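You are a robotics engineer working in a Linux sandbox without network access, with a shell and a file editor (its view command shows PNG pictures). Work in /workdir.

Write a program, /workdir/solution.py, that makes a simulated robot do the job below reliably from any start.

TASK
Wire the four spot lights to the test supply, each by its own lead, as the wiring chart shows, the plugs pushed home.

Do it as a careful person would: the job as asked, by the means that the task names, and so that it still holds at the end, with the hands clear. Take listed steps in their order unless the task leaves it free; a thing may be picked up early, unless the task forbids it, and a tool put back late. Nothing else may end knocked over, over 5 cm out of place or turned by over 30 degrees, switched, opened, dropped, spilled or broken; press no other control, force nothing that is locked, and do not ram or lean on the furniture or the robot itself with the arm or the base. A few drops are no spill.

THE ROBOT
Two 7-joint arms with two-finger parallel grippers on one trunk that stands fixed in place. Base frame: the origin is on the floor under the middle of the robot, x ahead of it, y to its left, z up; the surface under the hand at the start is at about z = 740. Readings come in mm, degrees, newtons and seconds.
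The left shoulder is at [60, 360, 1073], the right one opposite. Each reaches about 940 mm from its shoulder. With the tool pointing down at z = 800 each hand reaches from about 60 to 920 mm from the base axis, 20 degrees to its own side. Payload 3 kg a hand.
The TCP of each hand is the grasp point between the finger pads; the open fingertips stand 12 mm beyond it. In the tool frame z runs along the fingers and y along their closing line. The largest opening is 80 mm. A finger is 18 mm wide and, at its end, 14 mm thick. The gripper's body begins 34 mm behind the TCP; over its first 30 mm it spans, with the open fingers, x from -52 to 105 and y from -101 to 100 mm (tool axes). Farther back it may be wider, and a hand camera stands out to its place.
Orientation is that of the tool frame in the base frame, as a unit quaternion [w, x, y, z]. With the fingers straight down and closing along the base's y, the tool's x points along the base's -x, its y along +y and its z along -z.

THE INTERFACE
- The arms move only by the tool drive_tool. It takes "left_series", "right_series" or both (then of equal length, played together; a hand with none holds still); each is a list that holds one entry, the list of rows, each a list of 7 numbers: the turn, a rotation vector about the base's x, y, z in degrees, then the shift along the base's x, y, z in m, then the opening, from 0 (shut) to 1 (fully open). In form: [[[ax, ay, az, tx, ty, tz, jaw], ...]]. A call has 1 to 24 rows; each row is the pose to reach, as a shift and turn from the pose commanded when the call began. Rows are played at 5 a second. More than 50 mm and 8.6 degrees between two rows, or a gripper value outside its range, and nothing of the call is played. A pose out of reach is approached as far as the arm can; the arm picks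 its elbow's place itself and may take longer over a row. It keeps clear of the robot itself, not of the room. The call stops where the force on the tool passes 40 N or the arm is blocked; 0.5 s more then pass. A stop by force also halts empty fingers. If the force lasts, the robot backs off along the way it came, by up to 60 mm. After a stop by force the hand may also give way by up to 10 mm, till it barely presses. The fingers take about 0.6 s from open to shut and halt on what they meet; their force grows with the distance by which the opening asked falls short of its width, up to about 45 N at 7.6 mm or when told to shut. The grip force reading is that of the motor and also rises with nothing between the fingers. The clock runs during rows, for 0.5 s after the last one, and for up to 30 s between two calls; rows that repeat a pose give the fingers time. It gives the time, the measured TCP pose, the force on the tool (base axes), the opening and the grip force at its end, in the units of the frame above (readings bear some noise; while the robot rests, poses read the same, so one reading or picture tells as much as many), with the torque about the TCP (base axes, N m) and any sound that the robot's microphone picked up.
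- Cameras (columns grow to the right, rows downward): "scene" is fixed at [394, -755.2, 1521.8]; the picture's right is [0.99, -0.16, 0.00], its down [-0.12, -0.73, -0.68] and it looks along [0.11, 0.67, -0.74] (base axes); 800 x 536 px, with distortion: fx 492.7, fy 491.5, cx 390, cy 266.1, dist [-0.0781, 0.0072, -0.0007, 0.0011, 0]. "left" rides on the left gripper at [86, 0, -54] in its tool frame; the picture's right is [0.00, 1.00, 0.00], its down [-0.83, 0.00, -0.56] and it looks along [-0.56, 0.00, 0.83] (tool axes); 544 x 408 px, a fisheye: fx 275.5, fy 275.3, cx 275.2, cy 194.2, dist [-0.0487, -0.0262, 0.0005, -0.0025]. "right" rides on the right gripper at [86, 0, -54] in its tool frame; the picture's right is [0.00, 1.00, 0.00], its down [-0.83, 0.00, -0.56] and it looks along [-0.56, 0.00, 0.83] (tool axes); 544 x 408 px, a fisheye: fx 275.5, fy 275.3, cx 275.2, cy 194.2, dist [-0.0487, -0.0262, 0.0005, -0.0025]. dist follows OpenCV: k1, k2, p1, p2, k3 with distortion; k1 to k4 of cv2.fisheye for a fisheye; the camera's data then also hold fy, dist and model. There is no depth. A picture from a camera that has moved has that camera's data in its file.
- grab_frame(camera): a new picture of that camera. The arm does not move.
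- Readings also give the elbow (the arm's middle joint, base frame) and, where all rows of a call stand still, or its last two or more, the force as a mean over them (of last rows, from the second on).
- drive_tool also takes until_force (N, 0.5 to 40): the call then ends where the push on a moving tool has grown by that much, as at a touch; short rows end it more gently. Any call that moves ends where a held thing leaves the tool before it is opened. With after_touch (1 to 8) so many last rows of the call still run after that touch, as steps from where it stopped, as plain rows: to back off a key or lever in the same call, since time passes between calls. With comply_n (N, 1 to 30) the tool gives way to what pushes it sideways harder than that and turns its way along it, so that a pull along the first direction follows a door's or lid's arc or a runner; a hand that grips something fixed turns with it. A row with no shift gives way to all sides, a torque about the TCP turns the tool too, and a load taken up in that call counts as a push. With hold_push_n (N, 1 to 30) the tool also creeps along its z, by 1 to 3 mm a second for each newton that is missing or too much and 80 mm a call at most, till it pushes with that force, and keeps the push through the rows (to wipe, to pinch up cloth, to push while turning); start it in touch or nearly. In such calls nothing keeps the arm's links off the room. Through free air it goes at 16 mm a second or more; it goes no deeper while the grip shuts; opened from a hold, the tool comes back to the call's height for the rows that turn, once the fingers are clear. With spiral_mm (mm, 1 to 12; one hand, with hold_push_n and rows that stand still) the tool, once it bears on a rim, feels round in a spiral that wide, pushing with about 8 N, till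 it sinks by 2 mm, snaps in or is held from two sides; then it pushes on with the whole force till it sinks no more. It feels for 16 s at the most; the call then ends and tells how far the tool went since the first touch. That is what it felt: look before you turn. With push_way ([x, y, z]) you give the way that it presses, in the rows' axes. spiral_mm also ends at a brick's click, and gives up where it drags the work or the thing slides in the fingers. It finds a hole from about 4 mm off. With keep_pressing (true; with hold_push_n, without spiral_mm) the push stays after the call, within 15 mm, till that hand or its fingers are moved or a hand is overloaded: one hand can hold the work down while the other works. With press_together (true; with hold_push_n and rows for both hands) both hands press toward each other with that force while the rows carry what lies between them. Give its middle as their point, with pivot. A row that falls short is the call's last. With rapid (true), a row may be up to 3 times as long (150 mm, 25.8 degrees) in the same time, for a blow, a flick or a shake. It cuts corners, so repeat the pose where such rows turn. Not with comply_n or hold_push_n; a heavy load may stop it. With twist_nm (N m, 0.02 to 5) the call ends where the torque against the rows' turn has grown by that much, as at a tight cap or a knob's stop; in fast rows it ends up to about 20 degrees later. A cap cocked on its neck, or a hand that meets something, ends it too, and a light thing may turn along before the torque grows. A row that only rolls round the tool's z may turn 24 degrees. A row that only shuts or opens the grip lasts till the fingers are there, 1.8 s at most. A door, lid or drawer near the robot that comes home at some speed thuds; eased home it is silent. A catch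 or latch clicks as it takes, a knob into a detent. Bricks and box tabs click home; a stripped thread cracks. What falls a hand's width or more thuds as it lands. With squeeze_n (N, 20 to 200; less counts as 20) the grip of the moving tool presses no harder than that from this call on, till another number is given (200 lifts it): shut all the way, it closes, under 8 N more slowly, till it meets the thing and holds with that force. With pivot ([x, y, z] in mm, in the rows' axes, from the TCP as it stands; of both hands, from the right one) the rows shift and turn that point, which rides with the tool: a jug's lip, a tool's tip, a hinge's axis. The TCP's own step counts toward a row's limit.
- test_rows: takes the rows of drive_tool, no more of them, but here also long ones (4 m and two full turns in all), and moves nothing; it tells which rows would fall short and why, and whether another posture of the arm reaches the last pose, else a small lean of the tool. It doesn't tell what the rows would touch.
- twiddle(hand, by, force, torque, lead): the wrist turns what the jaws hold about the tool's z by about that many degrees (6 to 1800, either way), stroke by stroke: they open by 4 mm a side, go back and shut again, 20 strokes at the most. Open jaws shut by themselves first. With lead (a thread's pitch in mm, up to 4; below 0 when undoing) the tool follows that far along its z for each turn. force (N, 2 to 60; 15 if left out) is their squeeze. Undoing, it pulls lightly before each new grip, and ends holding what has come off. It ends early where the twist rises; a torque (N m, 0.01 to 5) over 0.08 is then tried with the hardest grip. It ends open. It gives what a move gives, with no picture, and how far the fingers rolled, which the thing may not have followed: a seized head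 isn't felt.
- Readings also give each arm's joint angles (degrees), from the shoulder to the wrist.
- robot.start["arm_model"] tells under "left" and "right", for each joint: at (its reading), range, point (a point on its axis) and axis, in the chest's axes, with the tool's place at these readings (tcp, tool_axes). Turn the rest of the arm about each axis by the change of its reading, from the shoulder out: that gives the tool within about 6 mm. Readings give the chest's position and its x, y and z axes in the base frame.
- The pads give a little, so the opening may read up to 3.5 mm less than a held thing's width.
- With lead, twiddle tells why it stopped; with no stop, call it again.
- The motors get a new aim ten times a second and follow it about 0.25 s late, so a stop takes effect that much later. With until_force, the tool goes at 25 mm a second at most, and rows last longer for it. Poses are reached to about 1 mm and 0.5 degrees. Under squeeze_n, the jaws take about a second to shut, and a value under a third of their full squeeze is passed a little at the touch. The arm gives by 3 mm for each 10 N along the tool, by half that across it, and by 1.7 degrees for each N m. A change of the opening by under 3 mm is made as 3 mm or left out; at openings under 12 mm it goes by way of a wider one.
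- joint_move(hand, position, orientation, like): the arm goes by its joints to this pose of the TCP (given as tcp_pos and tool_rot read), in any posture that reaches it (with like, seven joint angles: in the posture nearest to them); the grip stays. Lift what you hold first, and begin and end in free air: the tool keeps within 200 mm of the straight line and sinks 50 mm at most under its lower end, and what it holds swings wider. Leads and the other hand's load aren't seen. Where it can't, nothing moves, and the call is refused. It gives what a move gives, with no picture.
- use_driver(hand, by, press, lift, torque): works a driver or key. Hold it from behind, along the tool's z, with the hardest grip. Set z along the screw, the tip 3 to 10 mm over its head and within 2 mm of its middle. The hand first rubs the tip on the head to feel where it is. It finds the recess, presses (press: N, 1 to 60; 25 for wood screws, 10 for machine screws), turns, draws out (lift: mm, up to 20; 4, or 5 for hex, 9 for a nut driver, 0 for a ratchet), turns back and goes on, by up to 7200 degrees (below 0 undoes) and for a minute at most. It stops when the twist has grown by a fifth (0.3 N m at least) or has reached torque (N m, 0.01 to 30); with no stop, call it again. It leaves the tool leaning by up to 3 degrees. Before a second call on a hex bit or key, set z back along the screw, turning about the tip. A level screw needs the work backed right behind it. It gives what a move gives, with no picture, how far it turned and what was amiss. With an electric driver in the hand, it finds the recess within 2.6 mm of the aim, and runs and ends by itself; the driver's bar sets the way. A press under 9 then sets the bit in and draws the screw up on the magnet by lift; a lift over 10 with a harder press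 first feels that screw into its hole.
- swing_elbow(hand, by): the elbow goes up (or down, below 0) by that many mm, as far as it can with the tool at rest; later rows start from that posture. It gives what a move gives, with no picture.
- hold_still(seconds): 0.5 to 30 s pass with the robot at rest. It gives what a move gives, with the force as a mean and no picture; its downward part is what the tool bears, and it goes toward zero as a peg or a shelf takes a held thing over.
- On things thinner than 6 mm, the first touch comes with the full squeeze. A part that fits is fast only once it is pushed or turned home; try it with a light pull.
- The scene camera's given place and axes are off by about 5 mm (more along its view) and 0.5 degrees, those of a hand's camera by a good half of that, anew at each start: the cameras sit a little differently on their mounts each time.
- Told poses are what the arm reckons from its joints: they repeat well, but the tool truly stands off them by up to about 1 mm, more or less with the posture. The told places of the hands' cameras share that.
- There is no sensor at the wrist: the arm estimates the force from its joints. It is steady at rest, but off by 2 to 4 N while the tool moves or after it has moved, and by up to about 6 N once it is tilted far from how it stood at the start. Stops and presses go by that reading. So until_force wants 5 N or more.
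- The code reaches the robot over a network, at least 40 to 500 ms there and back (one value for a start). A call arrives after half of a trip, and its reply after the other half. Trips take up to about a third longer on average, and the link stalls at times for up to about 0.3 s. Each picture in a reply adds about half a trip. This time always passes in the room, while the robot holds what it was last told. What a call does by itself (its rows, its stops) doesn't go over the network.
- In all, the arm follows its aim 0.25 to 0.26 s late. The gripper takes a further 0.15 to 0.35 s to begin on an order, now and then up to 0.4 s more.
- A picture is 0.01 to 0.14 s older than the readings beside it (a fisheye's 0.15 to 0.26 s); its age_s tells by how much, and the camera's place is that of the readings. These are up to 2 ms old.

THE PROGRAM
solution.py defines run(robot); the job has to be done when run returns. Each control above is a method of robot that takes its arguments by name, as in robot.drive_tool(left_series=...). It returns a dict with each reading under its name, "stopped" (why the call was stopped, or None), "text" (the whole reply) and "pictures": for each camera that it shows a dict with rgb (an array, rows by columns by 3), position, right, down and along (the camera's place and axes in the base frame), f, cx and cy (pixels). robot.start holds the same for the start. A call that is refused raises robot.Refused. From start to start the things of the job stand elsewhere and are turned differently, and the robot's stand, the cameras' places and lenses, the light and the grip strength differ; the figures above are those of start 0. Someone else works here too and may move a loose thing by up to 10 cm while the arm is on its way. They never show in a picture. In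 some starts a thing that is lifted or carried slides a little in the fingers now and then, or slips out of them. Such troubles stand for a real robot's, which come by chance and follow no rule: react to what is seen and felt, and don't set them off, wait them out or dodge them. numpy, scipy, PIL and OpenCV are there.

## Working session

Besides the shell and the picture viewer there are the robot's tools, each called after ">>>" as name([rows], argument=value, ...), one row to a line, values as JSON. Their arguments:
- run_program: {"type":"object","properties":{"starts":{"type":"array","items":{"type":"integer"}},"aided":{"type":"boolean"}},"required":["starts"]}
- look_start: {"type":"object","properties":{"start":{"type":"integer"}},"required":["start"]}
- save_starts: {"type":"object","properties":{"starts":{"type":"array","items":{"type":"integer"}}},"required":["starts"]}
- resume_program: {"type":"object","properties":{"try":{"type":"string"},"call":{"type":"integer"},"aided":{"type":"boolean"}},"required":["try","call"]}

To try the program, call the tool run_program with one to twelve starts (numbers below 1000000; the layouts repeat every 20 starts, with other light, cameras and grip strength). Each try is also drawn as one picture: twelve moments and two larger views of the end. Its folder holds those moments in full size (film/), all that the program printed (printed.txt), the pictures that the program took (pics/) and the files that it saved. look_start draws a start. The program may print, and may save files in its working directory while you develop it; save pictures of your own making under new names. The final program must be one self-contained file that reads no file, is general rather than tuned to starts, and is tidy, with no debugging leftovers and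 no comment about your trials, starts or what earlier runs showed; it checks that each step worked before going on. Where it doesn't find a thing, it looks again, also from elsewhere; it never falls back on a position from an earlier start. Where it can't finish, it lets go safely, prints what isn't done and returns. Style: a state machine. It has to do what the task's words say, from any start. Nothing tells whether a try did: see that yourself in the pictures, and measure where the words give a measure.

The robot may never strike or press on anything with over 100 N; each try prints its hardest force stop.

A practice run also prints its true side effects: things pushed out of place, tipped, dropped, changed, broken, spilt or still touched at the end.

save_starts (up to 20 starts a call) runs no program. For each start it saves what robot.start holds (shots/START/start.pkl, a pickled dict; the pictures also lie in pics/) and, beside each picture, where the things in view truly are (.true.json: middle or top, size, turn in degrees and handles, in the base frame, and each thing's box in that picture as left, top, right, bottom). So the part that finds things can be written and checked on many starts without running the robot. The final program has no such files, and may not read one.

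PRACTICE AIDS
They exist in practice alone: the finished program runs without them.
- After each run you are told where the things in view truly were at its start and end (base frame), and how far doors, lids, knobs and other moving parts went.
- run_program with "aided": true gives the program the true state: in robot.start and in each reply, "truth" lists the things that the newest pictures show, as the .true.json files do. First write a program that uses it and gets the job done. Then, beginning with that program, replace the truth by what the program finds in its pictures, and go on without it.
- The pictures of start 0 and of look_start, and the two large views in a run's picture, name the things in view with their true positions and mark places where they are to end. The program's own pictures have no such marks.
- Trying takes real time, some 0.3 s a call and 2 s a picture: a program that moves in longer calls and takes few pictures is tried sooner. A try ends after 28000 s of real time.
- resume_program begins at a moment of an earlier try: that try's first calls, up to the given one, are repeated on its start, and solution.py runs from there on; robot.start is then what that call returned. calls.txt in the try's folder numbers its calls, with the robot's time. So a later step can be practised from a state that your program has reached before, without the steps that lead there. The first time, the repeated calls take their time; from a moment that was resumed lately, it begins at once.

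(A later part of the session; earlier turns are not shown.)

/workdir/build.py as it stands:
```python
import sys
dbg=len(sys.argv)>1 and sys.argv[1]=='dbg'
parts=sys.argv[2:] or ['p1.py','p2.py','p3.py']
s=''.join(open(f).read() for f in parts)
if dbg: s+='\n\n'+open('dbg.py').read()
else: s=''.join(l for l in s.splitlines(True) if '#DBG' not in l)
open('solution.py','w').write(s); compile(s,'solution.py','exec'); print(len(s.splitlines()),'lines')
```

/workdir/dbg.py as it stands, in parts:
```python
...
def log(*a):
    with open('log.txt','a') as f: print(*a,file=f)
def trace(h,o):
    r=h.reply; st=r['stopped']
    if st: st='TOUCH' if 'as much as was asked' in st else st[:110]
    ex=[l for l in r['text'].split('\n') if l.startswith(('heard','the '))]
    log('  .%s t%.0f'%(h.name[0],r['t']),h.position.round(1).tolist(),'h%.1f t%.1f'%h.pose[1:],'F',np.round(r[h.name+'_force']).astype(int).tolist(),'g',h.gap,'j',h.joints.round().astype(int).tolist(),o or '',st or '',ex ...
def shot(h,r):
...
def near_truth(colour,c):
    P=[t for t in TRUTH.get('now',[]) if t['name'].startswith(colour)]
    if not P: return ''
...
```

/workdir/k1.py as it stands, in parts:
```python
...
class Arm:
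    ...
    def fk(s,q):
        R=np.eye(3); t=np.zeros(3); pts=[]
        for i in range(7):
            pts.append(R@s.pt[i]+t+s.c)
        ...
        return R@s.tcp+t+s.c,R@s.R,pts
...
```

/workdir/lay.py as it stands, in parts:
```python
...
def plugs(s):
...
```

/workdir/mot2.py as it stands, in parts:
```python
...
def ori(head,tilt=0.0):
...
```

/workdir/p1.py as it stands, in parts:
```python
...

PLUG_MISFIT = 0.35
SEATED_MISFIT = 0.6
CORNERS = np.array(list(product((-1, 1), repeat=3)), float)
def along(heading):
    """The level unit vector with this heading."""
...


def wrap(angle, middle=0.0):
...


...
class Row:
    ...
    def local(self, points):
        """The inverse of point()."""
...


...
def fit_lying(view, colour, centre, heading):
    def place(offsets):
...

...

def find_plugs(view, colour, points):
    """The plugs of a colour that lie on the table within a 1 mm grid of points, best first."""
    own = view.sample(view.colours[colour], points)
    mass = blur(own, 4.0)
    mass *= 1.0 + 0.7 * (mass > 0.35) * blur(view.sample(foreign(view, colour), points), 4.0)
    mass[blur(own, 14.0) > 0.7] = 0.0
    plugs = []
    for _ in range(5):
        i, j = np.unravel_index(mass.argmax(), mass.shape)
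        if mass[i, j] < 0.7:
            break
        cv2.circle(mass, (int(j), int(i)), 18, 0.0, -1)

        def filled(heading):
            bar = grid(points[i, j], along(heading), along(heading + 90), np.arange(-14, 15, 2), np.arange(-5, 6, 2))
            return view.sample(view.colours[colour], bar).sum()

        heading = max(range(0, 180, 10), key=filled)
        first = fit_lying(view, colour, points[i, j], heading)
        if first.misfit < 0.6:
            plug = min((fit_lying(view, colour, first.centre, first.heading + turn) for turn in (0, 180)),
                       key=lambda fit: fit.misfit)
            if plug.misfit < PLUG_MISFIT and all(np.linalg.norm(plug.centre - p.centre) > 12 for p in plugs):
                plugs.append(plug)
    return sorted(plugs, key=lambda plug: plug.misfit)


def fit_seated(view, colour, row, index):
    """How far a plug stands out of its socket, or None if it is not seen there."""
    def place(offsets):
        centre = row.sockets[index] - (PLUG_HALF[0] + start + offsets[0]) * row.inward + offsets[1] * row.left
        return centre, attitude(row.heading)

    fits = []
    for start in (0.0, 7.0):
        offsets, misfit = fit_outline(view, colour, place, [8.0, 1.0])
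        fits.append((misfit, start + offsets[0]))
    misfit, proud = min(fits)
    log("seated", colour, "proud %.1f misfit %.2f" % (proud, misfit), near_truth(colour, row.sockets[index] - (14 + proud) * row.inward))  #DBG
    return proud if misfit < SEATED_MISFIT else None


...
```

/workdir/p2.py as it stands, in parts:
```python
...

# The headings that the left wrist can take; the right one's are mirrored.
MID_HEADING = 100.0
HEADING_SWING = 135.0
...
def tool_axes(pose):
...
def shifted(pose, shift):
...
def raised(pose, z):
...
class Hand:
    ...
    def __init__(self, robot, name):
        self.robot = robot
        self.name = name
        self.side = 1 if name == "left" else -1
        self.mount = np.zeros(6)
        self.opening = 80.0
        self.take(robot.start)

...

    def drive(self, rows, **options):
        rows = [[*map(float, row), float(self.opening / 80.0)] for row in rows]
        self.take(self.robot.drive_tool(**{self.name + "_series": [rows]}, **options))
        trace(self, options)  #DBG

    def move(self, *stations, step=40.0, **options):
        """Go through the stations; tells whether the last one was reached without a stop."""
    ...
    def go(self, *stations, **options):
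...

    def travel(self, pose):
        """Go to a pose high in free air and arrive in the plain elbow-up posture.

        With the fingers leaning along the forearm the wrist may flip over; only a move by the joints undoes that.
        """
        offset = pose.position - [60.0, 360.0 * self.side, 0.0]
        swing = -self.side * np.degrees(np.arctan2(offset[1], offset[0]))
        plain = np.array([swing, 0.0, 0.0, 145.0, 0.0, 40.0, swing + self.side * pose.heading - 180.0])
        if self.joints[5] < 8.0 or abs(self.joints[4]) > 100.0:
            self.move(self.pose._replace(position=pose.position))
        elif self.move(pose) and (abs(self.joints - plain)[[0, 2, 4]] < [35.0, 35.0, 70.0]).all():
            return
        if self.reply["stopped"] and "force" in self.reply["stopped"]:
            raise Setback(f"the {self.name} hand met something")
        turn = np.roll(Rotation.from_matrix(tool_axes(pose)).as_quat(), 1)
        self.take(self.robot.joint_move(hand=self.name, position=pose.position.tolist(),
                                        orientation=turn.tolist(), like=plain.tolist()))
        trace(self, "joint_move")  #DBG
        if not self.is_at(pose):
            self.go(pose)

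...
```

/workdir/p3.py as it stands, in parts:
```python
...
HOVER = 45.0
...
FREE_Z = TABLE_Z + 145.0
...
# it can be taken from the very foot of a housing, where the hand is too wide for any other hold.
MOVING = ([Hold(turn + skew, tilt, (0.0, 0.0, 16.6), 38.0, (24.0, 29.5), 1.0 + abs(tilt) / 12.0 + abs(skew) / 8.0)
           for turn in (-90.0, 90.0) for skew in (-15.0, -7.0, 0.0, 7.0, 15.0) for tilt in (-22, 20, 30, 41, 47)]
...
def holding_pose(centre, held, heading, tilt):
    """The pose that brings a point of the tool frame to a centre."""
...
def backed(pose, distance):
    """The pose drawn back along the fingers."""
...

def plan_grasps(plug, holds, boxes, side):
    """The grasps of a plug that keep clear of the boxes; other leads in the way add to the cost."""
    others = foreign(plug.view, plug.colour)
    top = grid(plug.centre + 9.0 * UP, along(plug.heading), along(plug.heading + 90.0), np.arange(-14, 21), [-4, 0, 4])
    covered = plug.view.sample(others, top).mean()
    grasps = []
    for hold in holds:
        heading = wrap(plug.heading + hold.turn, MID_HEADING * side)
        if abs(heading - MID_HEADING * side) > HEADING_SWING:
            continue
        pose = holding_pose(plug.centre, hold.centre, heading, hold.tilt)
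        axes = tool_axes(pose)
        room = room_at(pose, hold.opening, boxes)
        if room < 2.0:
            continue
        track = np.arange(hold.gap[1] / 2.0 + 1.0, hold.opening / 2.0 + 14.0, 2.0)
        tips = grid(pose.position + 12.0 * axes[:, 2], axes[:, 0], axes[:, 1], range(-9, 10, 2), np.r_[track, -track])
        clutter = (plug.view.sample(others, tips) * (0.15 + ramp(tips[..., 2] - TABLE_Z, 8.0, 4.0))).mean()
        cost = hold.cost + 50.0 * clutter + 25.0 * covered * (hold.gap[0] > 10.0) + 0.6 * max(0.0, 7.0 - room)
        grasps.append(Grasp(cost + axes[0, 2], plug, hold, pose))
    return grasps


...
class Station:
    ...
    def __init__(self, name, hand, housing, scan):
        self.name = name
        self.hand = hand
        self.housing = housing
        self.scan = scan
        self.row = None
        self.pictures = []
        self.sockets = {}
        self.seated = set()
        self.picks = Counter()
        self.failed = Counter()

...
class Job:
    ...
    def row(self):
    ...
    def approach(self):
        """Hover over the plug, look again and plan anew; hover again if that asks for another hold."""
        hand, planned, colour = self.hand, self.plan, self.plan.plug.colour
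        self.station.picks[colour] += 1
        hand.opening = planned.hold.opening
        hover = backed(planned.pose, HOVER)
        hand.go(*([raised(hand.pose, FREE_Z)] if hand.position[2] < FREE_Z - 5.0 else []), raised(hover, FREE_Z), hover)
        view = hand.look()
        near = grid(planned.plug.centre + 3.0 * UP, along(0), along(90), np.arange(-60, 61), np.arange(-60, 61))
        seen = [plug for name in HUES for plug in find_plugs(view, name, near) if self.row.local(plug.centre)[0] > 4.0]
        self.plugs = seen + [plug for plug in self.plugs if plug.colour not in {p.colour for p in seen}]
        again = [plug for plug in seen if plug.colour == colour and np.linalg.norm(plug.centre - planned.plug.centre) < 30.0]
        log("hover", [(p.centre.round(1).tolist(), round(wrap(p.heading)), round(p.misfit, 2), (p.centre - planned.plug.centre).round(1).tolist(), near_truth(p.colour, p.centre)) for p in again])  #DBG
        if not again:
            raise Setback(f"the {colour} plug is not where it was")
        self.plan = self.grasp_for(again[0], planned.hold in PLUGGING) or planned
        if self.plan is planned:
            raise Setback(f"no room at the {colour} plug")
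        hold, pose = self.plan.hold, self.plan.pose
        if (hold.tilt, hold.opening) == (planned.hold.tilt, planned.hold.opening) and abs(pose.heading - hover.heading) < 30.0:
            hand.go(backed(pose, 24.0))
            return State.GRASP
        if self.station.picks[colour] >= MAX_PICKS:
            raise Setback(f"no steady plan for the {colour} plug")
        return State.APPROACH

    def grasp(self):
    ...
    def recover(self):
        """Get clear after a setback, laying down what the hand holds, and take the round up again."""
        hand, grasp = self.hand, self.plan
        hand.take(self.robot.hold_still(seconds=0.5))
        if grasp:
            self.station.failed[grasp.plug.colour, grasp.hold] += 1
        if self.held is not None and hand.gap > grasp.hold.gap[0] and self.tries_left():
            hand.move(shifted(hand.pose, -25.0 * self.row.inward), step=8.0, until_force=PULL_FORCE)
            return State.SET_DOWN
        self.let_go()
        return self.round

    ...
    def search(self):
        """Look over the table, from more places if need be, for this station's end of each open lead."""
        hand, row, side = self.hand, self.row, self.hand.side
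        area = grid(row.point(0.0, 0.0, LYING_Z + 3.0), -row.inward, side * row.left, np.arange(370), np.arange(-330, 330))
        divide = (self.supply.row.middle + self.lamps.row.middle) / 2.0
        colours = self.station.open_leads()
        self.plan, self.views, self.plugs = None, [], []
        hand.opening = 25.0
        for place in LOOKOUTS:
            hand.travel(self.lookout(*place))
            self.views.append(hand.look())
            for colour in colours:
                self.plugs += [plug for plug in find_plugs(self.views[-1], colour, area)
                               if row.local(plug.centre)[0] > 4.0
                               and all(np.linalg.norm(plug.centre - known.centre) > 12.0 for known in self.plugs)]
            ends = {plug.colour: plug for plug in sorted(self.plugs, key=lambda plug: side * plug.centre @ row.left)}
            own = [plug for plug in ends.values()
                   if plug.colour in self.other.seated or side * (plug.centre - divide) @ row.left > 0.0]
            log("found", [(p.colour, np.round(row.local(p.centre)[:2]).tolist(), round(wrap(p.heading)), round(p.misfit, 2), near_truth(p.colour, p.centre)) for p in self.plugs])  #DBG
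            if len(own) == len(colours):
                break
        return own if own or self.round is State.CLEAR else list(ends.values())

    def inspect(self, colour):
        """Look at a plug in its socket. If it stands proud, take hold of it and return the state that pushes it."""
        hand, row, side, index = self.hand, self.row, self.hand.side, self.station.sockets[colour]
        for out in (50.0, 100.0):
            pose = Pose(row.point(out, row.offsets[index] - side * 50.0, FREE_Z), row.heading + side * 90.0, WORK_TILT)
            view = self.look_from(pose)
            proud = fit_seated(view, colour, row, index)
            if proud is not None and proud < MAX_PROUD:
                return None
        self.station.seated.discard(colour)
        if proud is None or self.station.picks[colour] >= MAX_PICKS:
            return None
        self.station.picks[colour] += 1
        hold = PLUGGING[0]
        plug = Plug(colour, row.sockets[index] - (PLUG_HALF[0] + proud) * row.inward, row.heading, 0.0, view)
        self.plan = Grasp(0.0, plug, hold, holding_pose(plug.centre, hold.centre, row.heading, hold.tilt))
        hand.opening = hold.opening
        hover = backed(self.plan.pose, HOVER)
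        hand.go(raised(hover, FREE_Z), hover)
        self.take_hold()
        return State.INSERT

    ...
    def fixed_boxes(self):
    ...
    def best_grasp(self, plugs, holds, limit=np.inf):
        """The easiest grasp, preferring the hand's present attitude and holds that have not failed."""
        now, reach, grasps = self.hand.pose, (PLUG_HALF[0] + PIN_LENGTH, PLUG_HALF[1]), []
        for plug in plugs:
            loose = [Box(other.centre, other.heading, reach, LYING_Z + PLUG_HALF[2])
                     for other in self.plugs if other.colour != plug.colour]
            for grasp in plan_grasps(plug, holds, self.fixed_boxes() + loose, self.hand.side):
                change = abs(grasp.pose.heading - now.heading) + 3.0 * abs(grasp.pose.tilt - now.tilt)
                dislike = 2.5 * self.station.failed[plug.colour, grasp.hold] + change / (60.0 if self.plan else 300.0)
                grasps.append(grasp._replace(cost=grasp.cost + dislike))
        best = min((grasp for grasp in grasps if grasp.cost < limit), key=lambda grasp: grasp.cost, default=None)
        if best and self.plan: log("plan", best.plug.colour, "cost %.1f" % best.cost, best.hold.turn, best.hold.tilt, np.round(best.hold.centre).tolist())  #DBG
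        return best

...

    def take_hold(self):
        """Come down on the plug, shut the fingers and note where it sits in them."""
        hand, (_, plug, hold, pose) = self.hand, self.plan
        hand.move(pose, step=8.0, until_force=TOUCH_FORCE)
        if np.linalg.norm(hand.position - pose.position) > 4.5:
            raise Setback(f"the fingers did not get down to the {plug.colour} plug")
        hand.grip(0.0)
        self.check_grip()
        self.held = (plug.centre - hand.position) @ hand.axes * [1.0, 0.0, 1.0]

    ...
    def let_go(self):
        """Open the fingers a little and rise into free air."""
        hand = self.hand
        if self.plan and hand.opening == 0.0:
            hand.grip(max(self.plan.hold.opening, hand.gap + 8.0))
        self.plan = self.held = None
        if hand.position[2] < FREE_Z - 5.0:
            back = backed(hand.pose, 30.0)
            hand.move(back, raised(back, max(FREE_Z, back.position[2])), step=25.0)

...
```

```bash
cd /workdir && cat > k2.py <<'E'
from k1 import *
def swivel(a,q):
    _,_,P=a.fk(q); S,E,W=P[1],P[3],P[5]; n=(W-S)/np.linalg.norm(W-S)
    up=np.array([0,0,1.]); up=up-n*(up@n); up/=np.linalg.norm(up); lat=np.cross(up,n)
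    return np.degrees(np.arctan2((E-S)@lat,(E-S)@up))
def iks(a,p,R,sw,q0):
    def f(q):
        b,B,_=a.fk(q); return np.r_[b-p,Rot.from_matrix(B@R.T).as_rotvec(degrees=True)*3,swivel(a,q)-sw]
    r=least_squares(f,np.clip(q0,a.rg[:,0]+1,a.rg[:,1]-1),bounds=(a.rg[:,0],a.rg[:,1])); return r.x,np.linalg.norm(r.fun)
if __name__=='__main__':
  a=Arm('right')
  for name,x,z,head,tilt in [('look',405,945,-90,20),('park',400,1000,-90,10),('far hov',290,800,-90,20),('far 885',320,885,-90,20),('pick',450,757,-90,20),('carry',447,812,0,20),('ins',556,790,0,20),('pinch',555,762,0,45),('pinchb',520,762,-180,-22),('down',450,768,0,0),('over',480,920,-180,-10),('chart',480,1020,-180,-40)]:
    for y in (-100,-360,-520):
        o=[]
        for sw in (-25,-40):
            az=np.degrees(np.arctan2(y+360,x-60))
            q,e=iks(a,np.array([x,y,z]),ori(head,tilt).as_matrix(),sw,np.array([az-80,30,70,150,-70,40,az-head-150.]))
            o.append(' '.join('%4d'%v for v in q)+(' !%3d'%e if e>1 else '     '))
        print('%-8s %4d az%4d|'%(name,y,az),'|'.join(o))
E
python3 k2.py
```

```text
look     -100 az  37|  -49   24   93  136  -40   68  -18     | -46   38   93  135  -51   77  -10     
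look     -360 az   0| -123   31  129  159  -52   60  -44     |-110   43  117  157  -61   71  -37     
look     -520 az -24| -147   29  125  157  -60   51  -65     |-134   42  113  156  -69   63  -59     
park     -100 az  37|  -73   26  116  139  -33   64  -25     | -62   39  108  138  -45   73  -16     
park     -360 az   0| -139   38  142  158  -36   61  -58     |-123   47  129  157  -47   70  -50     
park     -520 az -25| -160   34  137  155  -40   55  -82     |-145   45  124  154  -51   65  -74     
far hov  -100 az  48|  -18   27   64  150  -54   49    4     | -27   41   72  148  -65   61   10     
far hov  -360 az   0| -100   24   91  173  -87   44  -14     |-100   38   87  173  -92   57  -14     
far hov  -520 az -34| -128   24   82  169 -104   38  -38     |-133   38   82  170 -107   51  -42     
far 885  -100 az  45|  -45   24   93  148  -44   60   -6     | -43   39   91  147  -55   70    1     
far 885  -360 az   0| -131   34  131  173  -61   54  -36 !  1|-120   45  117  173  -70   66  -30     
far 885  -520 az -31| -162   31  125  171  -75   42  -60     |-150   43  112  170  -82   56  -57     
pick     -100 az  33|   -6   38   41  127  -58   51   -9     | -19   49   55  126  -69   62   -4     
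pick     -360 az   0|  -51   32   48  145  -82   44  -20     | -64   45   61  145  -89   57  -19     
pick     -520 az -22|  -72   34   46  142  -91   40  -36     | -86   46   59  143  -98   53  -37     
carry    -100 az  33|  -27   30   55  142  -93   31  -72     | -39   43   67  142  -99   44  -74     
carry    -360 az   0|  -78   28   60  152 -114   17  -92     | -90   41   69  155 -112   30 -102     
carry    -520 az -22|  -94   31   51  147 -102    9 -128     |-107   44   63  149 -103   22 -134     
ins      -100 az  27|  -17   39   41  125  -87   28  -85     | -30   49   55  125  -95   41  -86     
ins      -360 az   0|  -55   36   43  134 -100   17 -104     | -69   47   57  136 -104   29 -108     
ins      -520 az -17|  -71   39   40  131  -87   11 -135     | -84   49   54  131  -94   23 -135     
pinch    -100 az  27|  -10   41   38  128 -132   44  -42     | -25   51   51  129 -135   53  -51     
pinch    -360 az   0|  -51   39   42  136 -163   31  -42 !  3| -66   50   52  137 -161   35  -58     
pinch    -520 az -17|  -79   51   48  126 -163   15  -69 ! 17| -85   57   51  126 -163   17  -77 !  6
pinchb   -100 az  29|  -14   40   39  128 -100   29  108     | -28   50   53  129 -105   41  104     
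pinchb   -360 az   0|  -54   38   40  136 -120   17   94     | -69   48   54  139 -118   29   82     
pinchb   -520 az -19|  -72   41   37  131 -111    8   64     | -87   51   50  133 -109   21   54     
down     -100 az  33|  -18   36   43  136  -59   28 -105     | -32   48   56  134  -73   40  -98     
down     -360 az   0|  -62   32   48  148  -71   25 -129     | -76   45   60  147  -81   38 -125     
down     -520 az -22|  -80   33   46  143  -66   26 -155     | -94   46   59  142  -78   39 -150     
over     -100 az  31|  -52   25   82  140  -51   38   69     | -54   39   86  138  -65   50   77     
over     -360 az   0| -112   25  104  154  -50   31   35     |-105   40   98  152  -65   42   44     
over     -520 az -20| -123   24   95  150  -43   30    8     |-120   39   92  147  -60   40   19     
chart    -100 az  31|  -83   27  118  147  -85   42   98     | -72   40  111  147  -92   55   98     
chart    -360 az   0| -145   32  131  161  -86   12   64     |-132   44  119  161  -92   26   64     
chart    -520 az -20| -157   29  121  162  -40    0    1     |-145   41  107  157  -74   12   25     
```

```bash
cd /workdir && cat > ed.py <<'E'
def sub(s,a,b):
    assert s.count(a)==1,(s.count(a),a)
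    return s.replace(a,b)
def between(s,a,b,new):
    i=s.index(a); j=s.index(b,i); return s[:i]+new+s[j:]
E
python3 - <<'E'
from ed import *
s=open('p2.py').read()
s=between(s,'    def travel(self, pose):','        if self.reply["stopped"] and','''    def at_ease(self):
        """Whether the elbow stands well out to its side and the wrist has not flipped over."""
        reach, elbow = self.position - self.shoulder, self.reply[self.name + "_elbow"] - self.shoulder
        aside = self.side * np.cross(reach, elbow)[2] / np.hypot(*reach[:2])
        return 60.0 < aside < 300.0 and self.joints[1] > 0.0 and self.joints[5] > 8.0 and abs(self.joints[4]) < 110.0

    def travel(self, pose):
        """Go to a pose high in free air and arrive at ease, if need be by a move of the joints.

        With the elbow out, neither the shoulder nor the wrist comes near the straight pose in which it winds up.
        """
        reach = pose.position - self.shoulder
        swing = -self.side * np.degrees(np.arctan2(reach[1], reach[0]))
        easy = np.array([swing - 100.0, 38.0, 110.0, 150.0, -55.0, 65.0, swing + self.side * pose.heading - 135.0])
        if self.joints[5] < 8.0 or abs(self.joints[4]) > 140.0:
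            self.move(self.pose._replace(position=pose.position))
        elif self.move(pose) and self.at_ease():
            return
''')
s=sub(s,'like=plain.tolist()','like=easy.tolist()')
s=sub(s,'''        self.mount = np.zeros(6)
''','''        self.shoulder = SHOULDER * [1.0, self.side, 1.0]
        self.mount = np.zeros(6)
''')
s=sub(s,'''# The headings that''','''SHOULDER = np.array([60.0, 360.0, 1073.0])
CAMERA = np.array([86.0, 0.0, -54.0])

# The headings that''')
open('p2.py','w').write(s)

s=open('dbg.py').read()
s=sub(s,"'j',h.joints.round().astype(int).tolist(),","'j',h.joints.round().astype(int).tolist(),'e%.0f'%(h.side*np.cross(h.position-h.shoulder,r[h.name+'_elbow']-h.shoulder)[2]/np.hypot(*(h.position-h.shoulder)[:2])),")
open('dbg.py','w').write(s)

s=open('p3.py').read()
s=sub(s,'(0.0, 0.0, 16.6), 38.0, (24.0, 29.5), 1.0 + abs(tilt) / 12.0 + abs(skew) / 8.0)','(0.0, 0.0, 15.9), 38.0, (24.0, 29.5), 1.0 + abs(tilt) / 12.0 + (skew / 7.0) ** 2)')
s=sub(s,'def plan_grasps(plug, holds, boxes, side):','def plan_grasps(plug, holds, boxes, hand):')
s=sub(s,'''        heading = wrap(plug.heading + hold.turn, MID_HEADING * side)
        if abs(heading - MID_HEADING * side) > HEADING_SWING:
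            continue
        pose = holding_pose(plug.centre, hold.centre, heading, hold.tilt)
''','''        pose = holding_pose(plug.centre, hold.centre, wrap(plug.heading + hold.turn, MID_HEADING * hand.side), hold.tilt)
        if not hand.can_take(backed(pose, HOVER)):
            continue
''')
s=sub(s,'self.fixed_boxes() + loose, self.hand.side)','self.fixed_boxes() + loose, self.hand)')
s=sub(s,'''        hover = backed(planned.pose, HOVER)
        hand.go(*([raised(hand.pose, FREE_Z)] if hand.position[2] < FREE_Z - 5.0 else []), raised(hover, FREE_Z), hover)
''','''        hover = self.hover_over(planned.pose)
''')
s=sub(s,'''        hover = backed(self.plan.pose, HOVER)
        hand.go(raised(hover, FREE_Z), hover)
''','''        self.hover_over(self.plan.pose)
''')
s=sub(s,'''    def take_hold(self):''','''    def above(self, pose):
        """A pose in free air over this one, not so near the robot that the elbow would have to fold too far."""
        out = self.row.local(pose.position)[0] if self.row else 0.0
        return raised(shifted(pose, max(out - 150.0, 0.0) * along(0)), max(FREE_Z, pose.position[2]))

    def hover_over(self, pose):
        """Come down to a hover short of a pose, with the camera in front of the housing."""
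        hand, hover = self.hand, backed(pose, HOVER)
        out = self.row.local(hover.position + tool_axes(hover) @ CAMERA)[0]
        hover = shifted(hover, min(out - 8.0, 0.0) * self.row.inward)
        rise = [self.above(hand.pose)] if hand.position[2] < FREE_Z - 5.0 else []
        hand.go(*rise, self.above(hover), hover)
        return hover

    def take_hold(self):''')
s=sub(s,'hand.move(back, raised(back, max(FREE_Z, back.position[2])), step=25.0)','hand.move(back, self.above(back), step=25.0)')
s=between(s,'''            for colour in colours:
                self.plugs +=''','''    def inspect(self''','''            found += [plug for colour in colours for plug in find_plugs(self.views[-1], colour, area)
                      if row.local(plug.centre)[0] > 4.0]
            self.plugs = distinct(found)
            ends = [max((plug for plug in self.plugs if plug.colour == colour), key=merit, default=None) for colour in colours]
            ends = [plug for plug in ends if plug]
            log("found", [(p.colour, np.round(row.local(p.centre)[:2]).tolist(), round(wrap(p.heading)), round(p.misfit, 2), near_truth(p.colour, p.centre)) for p in self.plugs])  #DBG
            if sum(all(merit(plug)[:2]) for plug in ends) == len(colours):
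                break
        return [plug for plug in ends if merit(plug)[0]] or ends

''')
s=sub(s,'''        self.plan, self.views, self.plugs = None, [], []
        hand.opening = 25.0
''','''
        def merit(plug):
            outward = side * (plug.centre - divide) @ row.left
            return outward > 0.0 or plug.colour in self.other.seated, plug.misfit < SURE_MISFIT, outward - 2000.0 * plug.misfit

        self.plan, self.views, found = None, [], []
        hand.opening = 25.0
''')
s=sub(s,'''                dislike = 2.5 * self.station.failed[plug.colour, grasp.hold] + change / (60.0 if self.plan else 300.0)
''','''                failed = sum(2.0 if hold == grasp.hold else 1.0 for colour, hold in self.station.failed
                             if colour == plug.colour and hold.tilt == grasp.hold.tilt and abs(hold.turn - grasp.hold.turn) < 45.0)
                dislike = 1.2 * failed + change / (60.0 if self.plan else 300.0)
''')
s=sub(s,'self.failed = Counter()','self.failed = []')
s=sub(s,'self.station.failed[grasp.plug.colour, grasp.hold] += 1','self.station.failed.append((grasp.plug.colour, grasp.hold))')
open('p3.py','w').write(s)

s=open('p2.py').read()
s=sub(s,'''    def drive(self''','''    def can_take(self, pose):
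        """Whether a low pose is within the turn of the wrist and the fold of the elbow."""
        wrist = pose.position - 210.0 * tool_axes(pose)[:, 2] - self.shoulder
        return abs(pose.heading - MID_HEADING * self.side) <= HEADING_SWING and np.hypot(*wrist[:2]) > 240.0

    def drive(self''')
open('p2.py','w').write(s)

s=open('p1.py').read()
s=sub(s,'PLUG_MISFIT = 0.35\n','SURE_MISFIT = 0.26\nPLUG_MISFIT = 0.35\n')
s=between(s,'''            plug = min((fit_lying''','''def fit_seated''','''            plugs.append(min((fit_lying(view, colour, first.centre, first.heading + turn) for turn in (0, 180)),
                             key=lambda fit: fit.misfit))
    return distinct([plug for plug in plugs if plug.misfit < PLUG_MISFIT])


''')
s=sub(s,'def find_plugs(','''def distinct(plugs):
    """The plugs, best fit first, without the poorer fits of the same plug."""
    kept = []
    for plug in sorted(plugs, key=lambda fit: fit.misfit):
        if all(other.colour != plug.colour or np.linalg.norm(plug.centre - other.centre) > 20.0 for other in kept):
            kept.append(plug)
    return kept


def find_plugs(''')
open('p1.py','w').write(s)
E
python3 build.py dbg; grep -h -B1 -A8 '== GRASP' runs/011_start51/log.txt runs/012_start5[57]/log.txt runs/011_start51/log.txt | grep -E ' t(4[017]|30|29|46)[.0-9]* ' | cut -c1-140 | head
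```

```text
1125 lines
  .r t65 [538.0, -416.1, 774.6] h1.5 t47.0 F [1, 0, 2] g 38.2 j [83, -76, -119, 142, -160, 38, -98]   
  .r t67 [555.3, -415.9, 758.1] h1.4 t46.9 F [-1, 1, 0] g 38.2 j [87, -78, -120, 138, -161, 38, -98] {'until_force': 8.0}  
  .r t68 [555.3, -415.9, 758.2] h1.5 t46.9 F [-1, 1, 0] g 26.8 j [87, -78, -120, 138, -161, 38, -98]   
  .l t115 [530.8, 21.7, 782.6] h12.8 t30.1 F [0, 1, -3] g 37.7 j [13, 35, 24, 121, -88, 34, -56]   
  .l t117 [542.8, 25.5, 761.2] h12.8 t30.1 F [-1, 1, -2] g 37.7 j [13, 39, 22, 118, -91, 33, -55] {'until_force': 8.0}  
  .l t118 [542.7, 25.5, 761.4] h12.8 t30.1 F [-1, 1, -2] g 26.8 j [13, 39, 22, 118, -91, 33, -55]   
  .r t259 [423.5, -288.8, 777.2] h1.9 t40.9 F [-1, 0, 0] g 38.0 j [-26, 18, 33, 157, -163, 35, -17]   
  .r t260 [439.2, -288.6, 759.9] h2.0 t40.9 F [0, 0, -1] g 38.0 j [-32, 25, 36, 154, -163, 38, -24] {'until_force': 8.0}  
  .r t262 [439.1, -288.8, 759.6] h2.1 t41.4 F [2, 0, 0] g 27.0 j [-32, 25, 36, 154, -163, 38, -24]   
  .r t290 [429.3, -296.0, 761.8] h-94.9 t20.4 F [-1, 0, -2] g 25.2 j [-3, 20, 13, 149, -57, 29, -22]   
```

>>> run_program(starts=[87,52,54,43,46,41], aided=true)

```text
start 87: the program ran to its end; ended at 405 s after 196 calls; force stops 0; side effects: none; picture: runs/013_start87/film.png
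truly, at the start (base frame, mm): red lead middle [370.0, -268.0, 744.0]; red plug middle [363.0, -30.0, 747.0], turned -83.0 degrees; red plug middle [370.0, -506.0, 747.0], turned -24.0 degrees; blue lead middle [451.0, -168.0, 743.0]; blue plug middle [393.0, 54.0, 747.0], turned 32.0 degrees; blue plug middle [510.0, -389.0, 747.0], turned 34.0 degrees; yellow lead middle [291.0, -155.0, 743.0]; yellow plug middle [274.0, 85.0, 747.0], turned 12.0 degrees; yellow plug middle [309.0, -395.0, 747.0], turned 13.0 degrees; green lead middle [385.0, -139.0, 743.0]; green plug middle [355.0, 87.0, 747.0], turned -57.0 degrees; green plug middle [413.0, -366.0, 747.0], turned 57.0 degrees; green stick lamp middle [416.0, 261.0, 803.0], turned 30.0 degrees; red stick lamp middle [480.0, 261.0, 803.0], turned -130.0 degrees; red stick lamp middle [416.0, 325.0, 803.0], turned 150.0 degrees; green stick lamp middle [544.0, 261.0, 803.0], turned -170.0 degrees
truly, at the end (base frame, mm): red lead middle [508.0, -155.0, 775.0]; red plug middle [560.0, 59.0, 780.0], turned -79.0 degrees; red plug middle [561.0, -378.0, 780.0], turned -87.0 degrees; blue lead middle [453.0, -106.0, 756.0]; blue plug middle [561.0, 10.0, 780.0], turned 141.0 degrees; blue plug middle [561.0, -215.0, 780.0], turned 2.0 degrees; yellow lead middle [499.0, -247.0, 772.0]; yellow plug middle [560.0, -41.0, 780.0], turned 78.0 degrees; yellow plug middle [561.0, -460.0, 779.0], turned -168.0 degrees; green lead middle [450.0, -193.0, 757.0]; green plug middle [561.0, -90.0, 780.0], turned 153.0 degrees; green plug middle [561.0, -297.0, 780.0], turned -27.0 degrees; green stick lamp middle [416.0, 389.0, 803.0], turned -50.0 degrees; green stick lamp middle [480.0, 389.0, 803.0], turned 110.0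 degrees; red stick lamp middle [416.0, 325.0, 803.0], turned 150.0 degrees; red stick lamp middle [480.0, 325.0, 803.0], turned -90.0 degrees
carry: the yellow plug could not be carried
All four lamps are wired as the chart shows.

start 52: the program ran to its end; ended at 633 s after 265 calls; force stops 0; side effects: none; picture: runs/013_start52/film.png
truly, at the start (base frame, mm): red lead middle [408.0, -154.0, 743.0]; red plug middle [389.0, 87.0, 747.0], turned 14.0 degrees; red plug middle [427.0, -393.0, 747.0], turned 14.0 degrees; blue lead middle [545.0, -143.0, 743.0]; blue plug middle [529.0, 85.0, 747.0], turned 22.0 degrees; blue plug middle [562.0, -372.0, 747.0], turned 23.0 degrees; yellow lead middle [341.0, -158.0, 743.0]; yellow plug middle [305.0, 80.0, 747.0], turned 16.0 degrees; yellow plug middle [377.0, -396.0, 747.0], turned 18.0 degrees; green lead middle [489.0, -50.0, 743.0]; green plug middle [473.0, 178.0, 747.0], turned 21.0 degrees; green plug middle [505.0, -278.0, 747.0], turned 18.0 degrees; wiring chart middle [805.0, -28.0, 908.0], turned -86.0 degrees; green stick lamp middle [544.0, 361.0, 803.0], turned -170.0 degrees; red stick lamp middle [480.0, 361.0, 803.0], turned -130.0 degrees; red stick lamp middle [544.0, 425.0, 803.0], turned -10.0 degrees
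truly, at the end (base frame, mm): red lead middle [505.0, -56.0, 771.0]; red plug middle [560.0, 159.0, 780.0], turned 88.0 degrees; red plug middle [560.0, -278.0, 780.0], turned 61.0 degrees; blue lead middle [455.0, -10.0, 754.0]; blue plug middle [560.0, 110.0, 779.0], turned 6.0 degrees; blue plug middle [561.0, -115.0, 780.0], turned -126.0 degrees; yellow lead middle [500.0, -146.0, 774.0]; yellow plug middle [561.0, 60.0, 780.0], turned 86.0 degrees; yellow plug middle [561.0, -361.0, 780.0], turned 170.0 degrees; green lead middle [477.0, -108.0, 761.0]; green plug middle [561.0, 10.0, 780.0], turned 25.0 degrees; green plug middle [561.0, -197.0, 780.0], turned 110.0 degrees; red stick lamp middle [416.0, 425.0, 803.0], turned 150.0 degrees; green stick lamp middle [416.0, 361.0, 803.0], turned 30.0 degrees; green stick lamp middle [416.0, 489.0, 803.0], turned -50.0 degrees; red stick lamp middle [480.0, 425.0, 803.0], turned -90.0 degrees
set_down: the green plug could not be carried
set_down: the green plug could not be carried
set_down: the green plug could not be carried
insert: the green plug does not go in
insert: the green plug does not go in
All four lamps are wired as the chart shows.

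start 54: the program ran to its end; ended at 369 s after 192 calls; force stops 0; side effects: none; picture: runs/013_start54/film.png
truly, at the start (base frame, mm): red lead middle [354.0, -88.0, 743.0]; red plug middle [346.0, 156.0, 747.0], turned 66.0 degrees; red plug middle [338.0, -329.0, 747.0], turned -99.0 degrees; blue lead middle [517.0, -135.0, 743.0]; blue plug middle [473.0, 90.0, 747.0], turned 28.0 degrees; blue plug middle [561.0, -359.0, 747.0], turned 30.0 degrees; yellow lead middle [328.0, -246.0, 743.0]; yellow plug middle [304.0, -25.0, 747.0], turned -35.0 degrees; yellow plug middle [381.0, -469.0, 747.0], turned -18.0 degrees; green lead middle [426.0, -59.0, 743.0]; green plug middle [444.0, 169.0, 747.0], turned 12.0 degrees; green plug middle [408.0, -287.0, 747.0], turned 10.0 degrees; green stick lamp middle [544.0, 311.0, 803.0], turned -170.0 degrees; red stick lamp middle [480.0, 311.0, 803.0], turned -130.0 degrees; red stick lamp middle [544.0, 375.0, 803.0], turned -10.0 degrees; wiring chart middle [814.0, -132.0, 908.0], turned -86.0 degrees
truly, at the end (base frame, mm): red lead middle [509.0, -106.0, 777.0]; red plug middle [560.0, 109.0, 780.0], turned 94.0 degrees; red plug middle [561.0, -328.0, 780.0], turned -80.0 degrees; blue lead middle [455.0, -61.0, 757.0]; blue plug middle [561.0, 60.0, 780.0], turned -177.0 degrees; blue plug middle [561.0, -165.0, 780.0], turned 160.0 degrees; yellow lead middle [503.0, -196.0, 774.0]; yellow plug middle [561.0, 10.0, 780.0], turned 89.0 degrees; yellow plug middle [561.0, -410.0, 780.0], turned -102.0 degrees; green lead middle [451.0, -136.0, 755.0]; green plug middle [561.0, -40.0, 780.0], turned 48.0 degrees; green plug middle [561.0, -247.0, 780.0], turned -149.0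 degrees; green stick lamp middle [416.0, 439.0, 803.0], turned -50.0 degrees; red stick lamp middle [416.0, 375.0, 803.0], turned 150.0 degrees; green stick lamp middle [480.0, 439.0, 803.0], turned 110.0 degrees; red stick lamp middle [480.0, 375.0, 803.0], turned -90.0 degrees
All four lamps are wired as the chart shows.

start 43: the program ran to its end; ended at 380 s after 205 calls; force stops 0; side effects: none; picture: runs/013_start43/film.png
truly, at the start (base frame, mm): red lead middle [417.0, -209.0, 743.0]; red plug middle [465.0, 26.0, 747.0], turned -40.0 degrees; red plug middle [369.0, -445.0, 747.0], turned 2.0 degrees; blue lead middle [373.0, -24.0, 743.0]; blue plug middle [406.0, 202.0, 747.0], turned 16.0 degrees; blue plug middle [389.0, -255.0, 747.0], turned 15.0 degrees; yellow lead middle [301.0, -40.0, 743.0]; yellow plug middle [333.0, 198.0, 747.0], turned 0.0 degrees; yellow plug middle [268.0, -279.0, 747.0], turned 2.0 degrees; green lead middle [463.0, -88.0, 743.0]; green plug middle [400.0, 132.0, 747.0], turned 31.0 degrees; green plug middle [527.0, -308.0, 747.0], turned 33.0 degrees; green stick lamp middle [544.0, 361.0, 803.0], turned -170.0 degrees; red stick lamp middle [480.0, 361.0, 803.0], turned -130.0 degrees; wiring chart middle [829.0, -12.0, 908.0], turned -89.0 degrees; green stick lamp middle [416.0, 361.0, 803.0], turned 30.0 degrees
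truly, at the end (base frame, mm): red lead middle [513.0, -55.0, 772.0]; red plug middle [560.0, 159.0, 780.0], turned 74.0 degrees; red plug middle [560.0, -278.0, 781.0], turned -25.0 degrees; blue lead middle [448.0, 18.0, 757.0]; blue plug middle [561.0, 110.0, 780.0], turned 49.0 degrees; blue plug middle [561.0, -115.0, 780.0], turned 100.0 degrees; yellow lead middle [500.0, -146.0, 773.0]; yellow plug middle [561.0, 60.0, 780.0], turned -80.0 degrees; yellow plug middle [561.0, -361.0, 780.0], turned -174.0 degrees; green lead middle [453.0, -99.0, 756.0]; green plug middle [561.0, 10.0, 780.0], turned -48.0 degrees; green plug middle [561.0, -197.0, 780.0], turned 158.0 degrees; green stick lamp middle [416.0, 361.0, 803.0], turned 30.0 degrees; red stick lamp middle [480.0, 425.0, 803.0], turned -90.0 degrees; red stick lamp middle [480.0, 361.0, 803.0], turned -130.0 degrees; red stick lamp middle [544.0, 425.0, 803.0], turned -10.0 degrees
carry: the yellow plug could not be carried
All four lamps are wired as the chart shows.

start 46: the program ran to its end; ended at 385 s after 184 calls; force stops 0; side effects: none; picture: runs/013_start46/film.png
truly, at the start (base frame, mm): red lead middle [451.0, -161.0, 743.0]; red plug middle [464.0, 80.0, 747.0], turned 6.0 degrees; red plug middle [438.0, -401.0, 747.0], turned 7.0 degrees; blue lead middle [495.0, 21.0, 743.0]; blue plug middle [511.0, 250.0, 747.0], turned 13.0 degrees; blue plug middle [479.0, -207.0, 747.0], turned 15.0 degrees; yellow lead middle [295.0, -17.0, 743.0]; yellow plug middle [317.0, 223.0, 747.0], turned 2.0 degrees; yellow plug middle [273.0, -257.0, 747.0], turned 4.0 degrees; green lead middle [402.0, -78.0, 743.0]; green plug middle [399.0, 151.0, 747.0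], turned 18.0 degrees; green plug middle [405.0, -307.0, 747.0], turned 15.0 degrees; wiring chart middle [792.0, -114.0, 908.0], turned -88.0 degrees; light switch rocker middle [935.0, -200.0, 1193.0], turned to 7.0 degrees (shut -7.0, open 7.0); green stick lamp middle [544.0, 411.0, 803.0], turned -170.0 degrees; red stick lamp middle [480.0, 411.0, 803.0], turned -130.0 degrees
truly, at the end (base frame, mm): red lead middle [506.0, -5.0, 768.0]; red plug middle [560.0, 208.0, 780.0], turned 89.0 degrees; blue lead middle [480.0, 66.0, 763.0]; blue plug middle [561.0, 160.0, 780.0], turned 16.0 degrees; blue plug middle [561.0, -65.0, 780.0], turned -91.0 degrees; yellow lead middle [500.0, -96.0, 774.0]; yellow plug middle [561.0, 110.0, 780.0], turned -71.0 degrees; yellow plug middle [561.0, -311.0, 780.0], turned -11.0 degrees; green lead middle [451.0, -47.0, 757.0]; green plug middle [561.0, 60.0, 780.0], turned 21.0 degrees; green plug middle [561.0, -147.0, 780.0], turned -173.0 degrees; fan motor middle [340.0, -650.0, 797.0], turned -82.0 degrees; guard nut middle [355.0, -555.0, 746.0], turned -90.0 degrees; bowl guard middle [520.0, -570.0, 759.0], turned -90.0 degrees
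truly, parts that move: light switch rocker turns from -7 (shut) to 7 (open) degrees: 7 at the start, 7 to 7 on the way, 7 at the end
All four lamps are wired as the chart shows.

start 41: the program ran to its end; ended at 344 s after 179 calls; force stops 0; side effects: none; picture: runs/013_start41/film.png
truly, at the start (base frame, mm): red lead middle [432.0, -108.0, 743.0]; red plug middle [412.0, 133.0, 747.0], turned -115.0 degrees; red plug middle [479.0, -344.0, 747.0], turned 44.0 degrees; blue lead middle [492.0, 87.0, 743.0]; blue plug middle [456.0, 313.0, 747.0], turned 26.0 degrees; blue plug middle [527.0, -139.0, 747.0], turned 28.0 degrees; yellow lead middle [316.0, 67.0, 743.0]; yellow plug middle [320.0, 308.0, 747.0], turned 7.0 degrees; yellow plug middle [313.0, -174.0, 747.0], turned 8.0 degrees; green lead middle [426.0, 19.0, 743.0]; green plug middle [397.0, 245.0, 747.0], turned 25.0 degrees; green plug middle [456.0, -208.0, 747.0], turned 23.0 degrees; green stick lamp middle [416.0, 461.0, 803.0], turned 30.0 degrees; red stick lamp middle [480.0, 461.0, 803.0], turned -130.0 degrees; green stick lamp middle [544.0, 461.0, 803.0], turned -170.0 degrees; red stick lamp middle [416.0, 525.0, 803.0], turned 150.0 degrees
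truly, at the end (base frame, mm): red lead middle [508.0, 44.0, 774.0]; red plug middle [560.0, 258.0, 780.0], turned 88.0 degrees; red plug middle [561.0, -179.0, 780.0], turned -93.0 degrees; blue lead middle [454.0, 91.0, 755.0]; blue plug middle [561.0, 210.0, 780.0], turned -31.0 degrees; blue plug middle [561.0, -15.0, 780.0], turned 126.0 degrees; yellow lead middle [500.0, -46.0, 773.0]; yellow plug middle [561.0, 160.0, 780.0], turned -76.0 degrees; yellow plug middle [561.0, -261.0, 780.0], turned -89.0 degrees; green lead middle [451.0, 4.0, 757.0]; green plug middle [561.0, 110.0, 780.0], turned 41.0 degrees; green plug middle [561.0, -97.0, 780.0], turned -65.0 degrees; green stick lamp middle [416.0, 461.0, 803.0], turned 30.0 degrees; red stick lamp middle [480.0, 461.0, 803.0], turned -130.0 degrees; red stick lamp middle [480.0, 525.0, 803.0], turned -90.0 degrees; fan motor middle [340.0, -600.0, 797.0], turned -82.0 degrees
All four lamps are wired as the chart shows.
```

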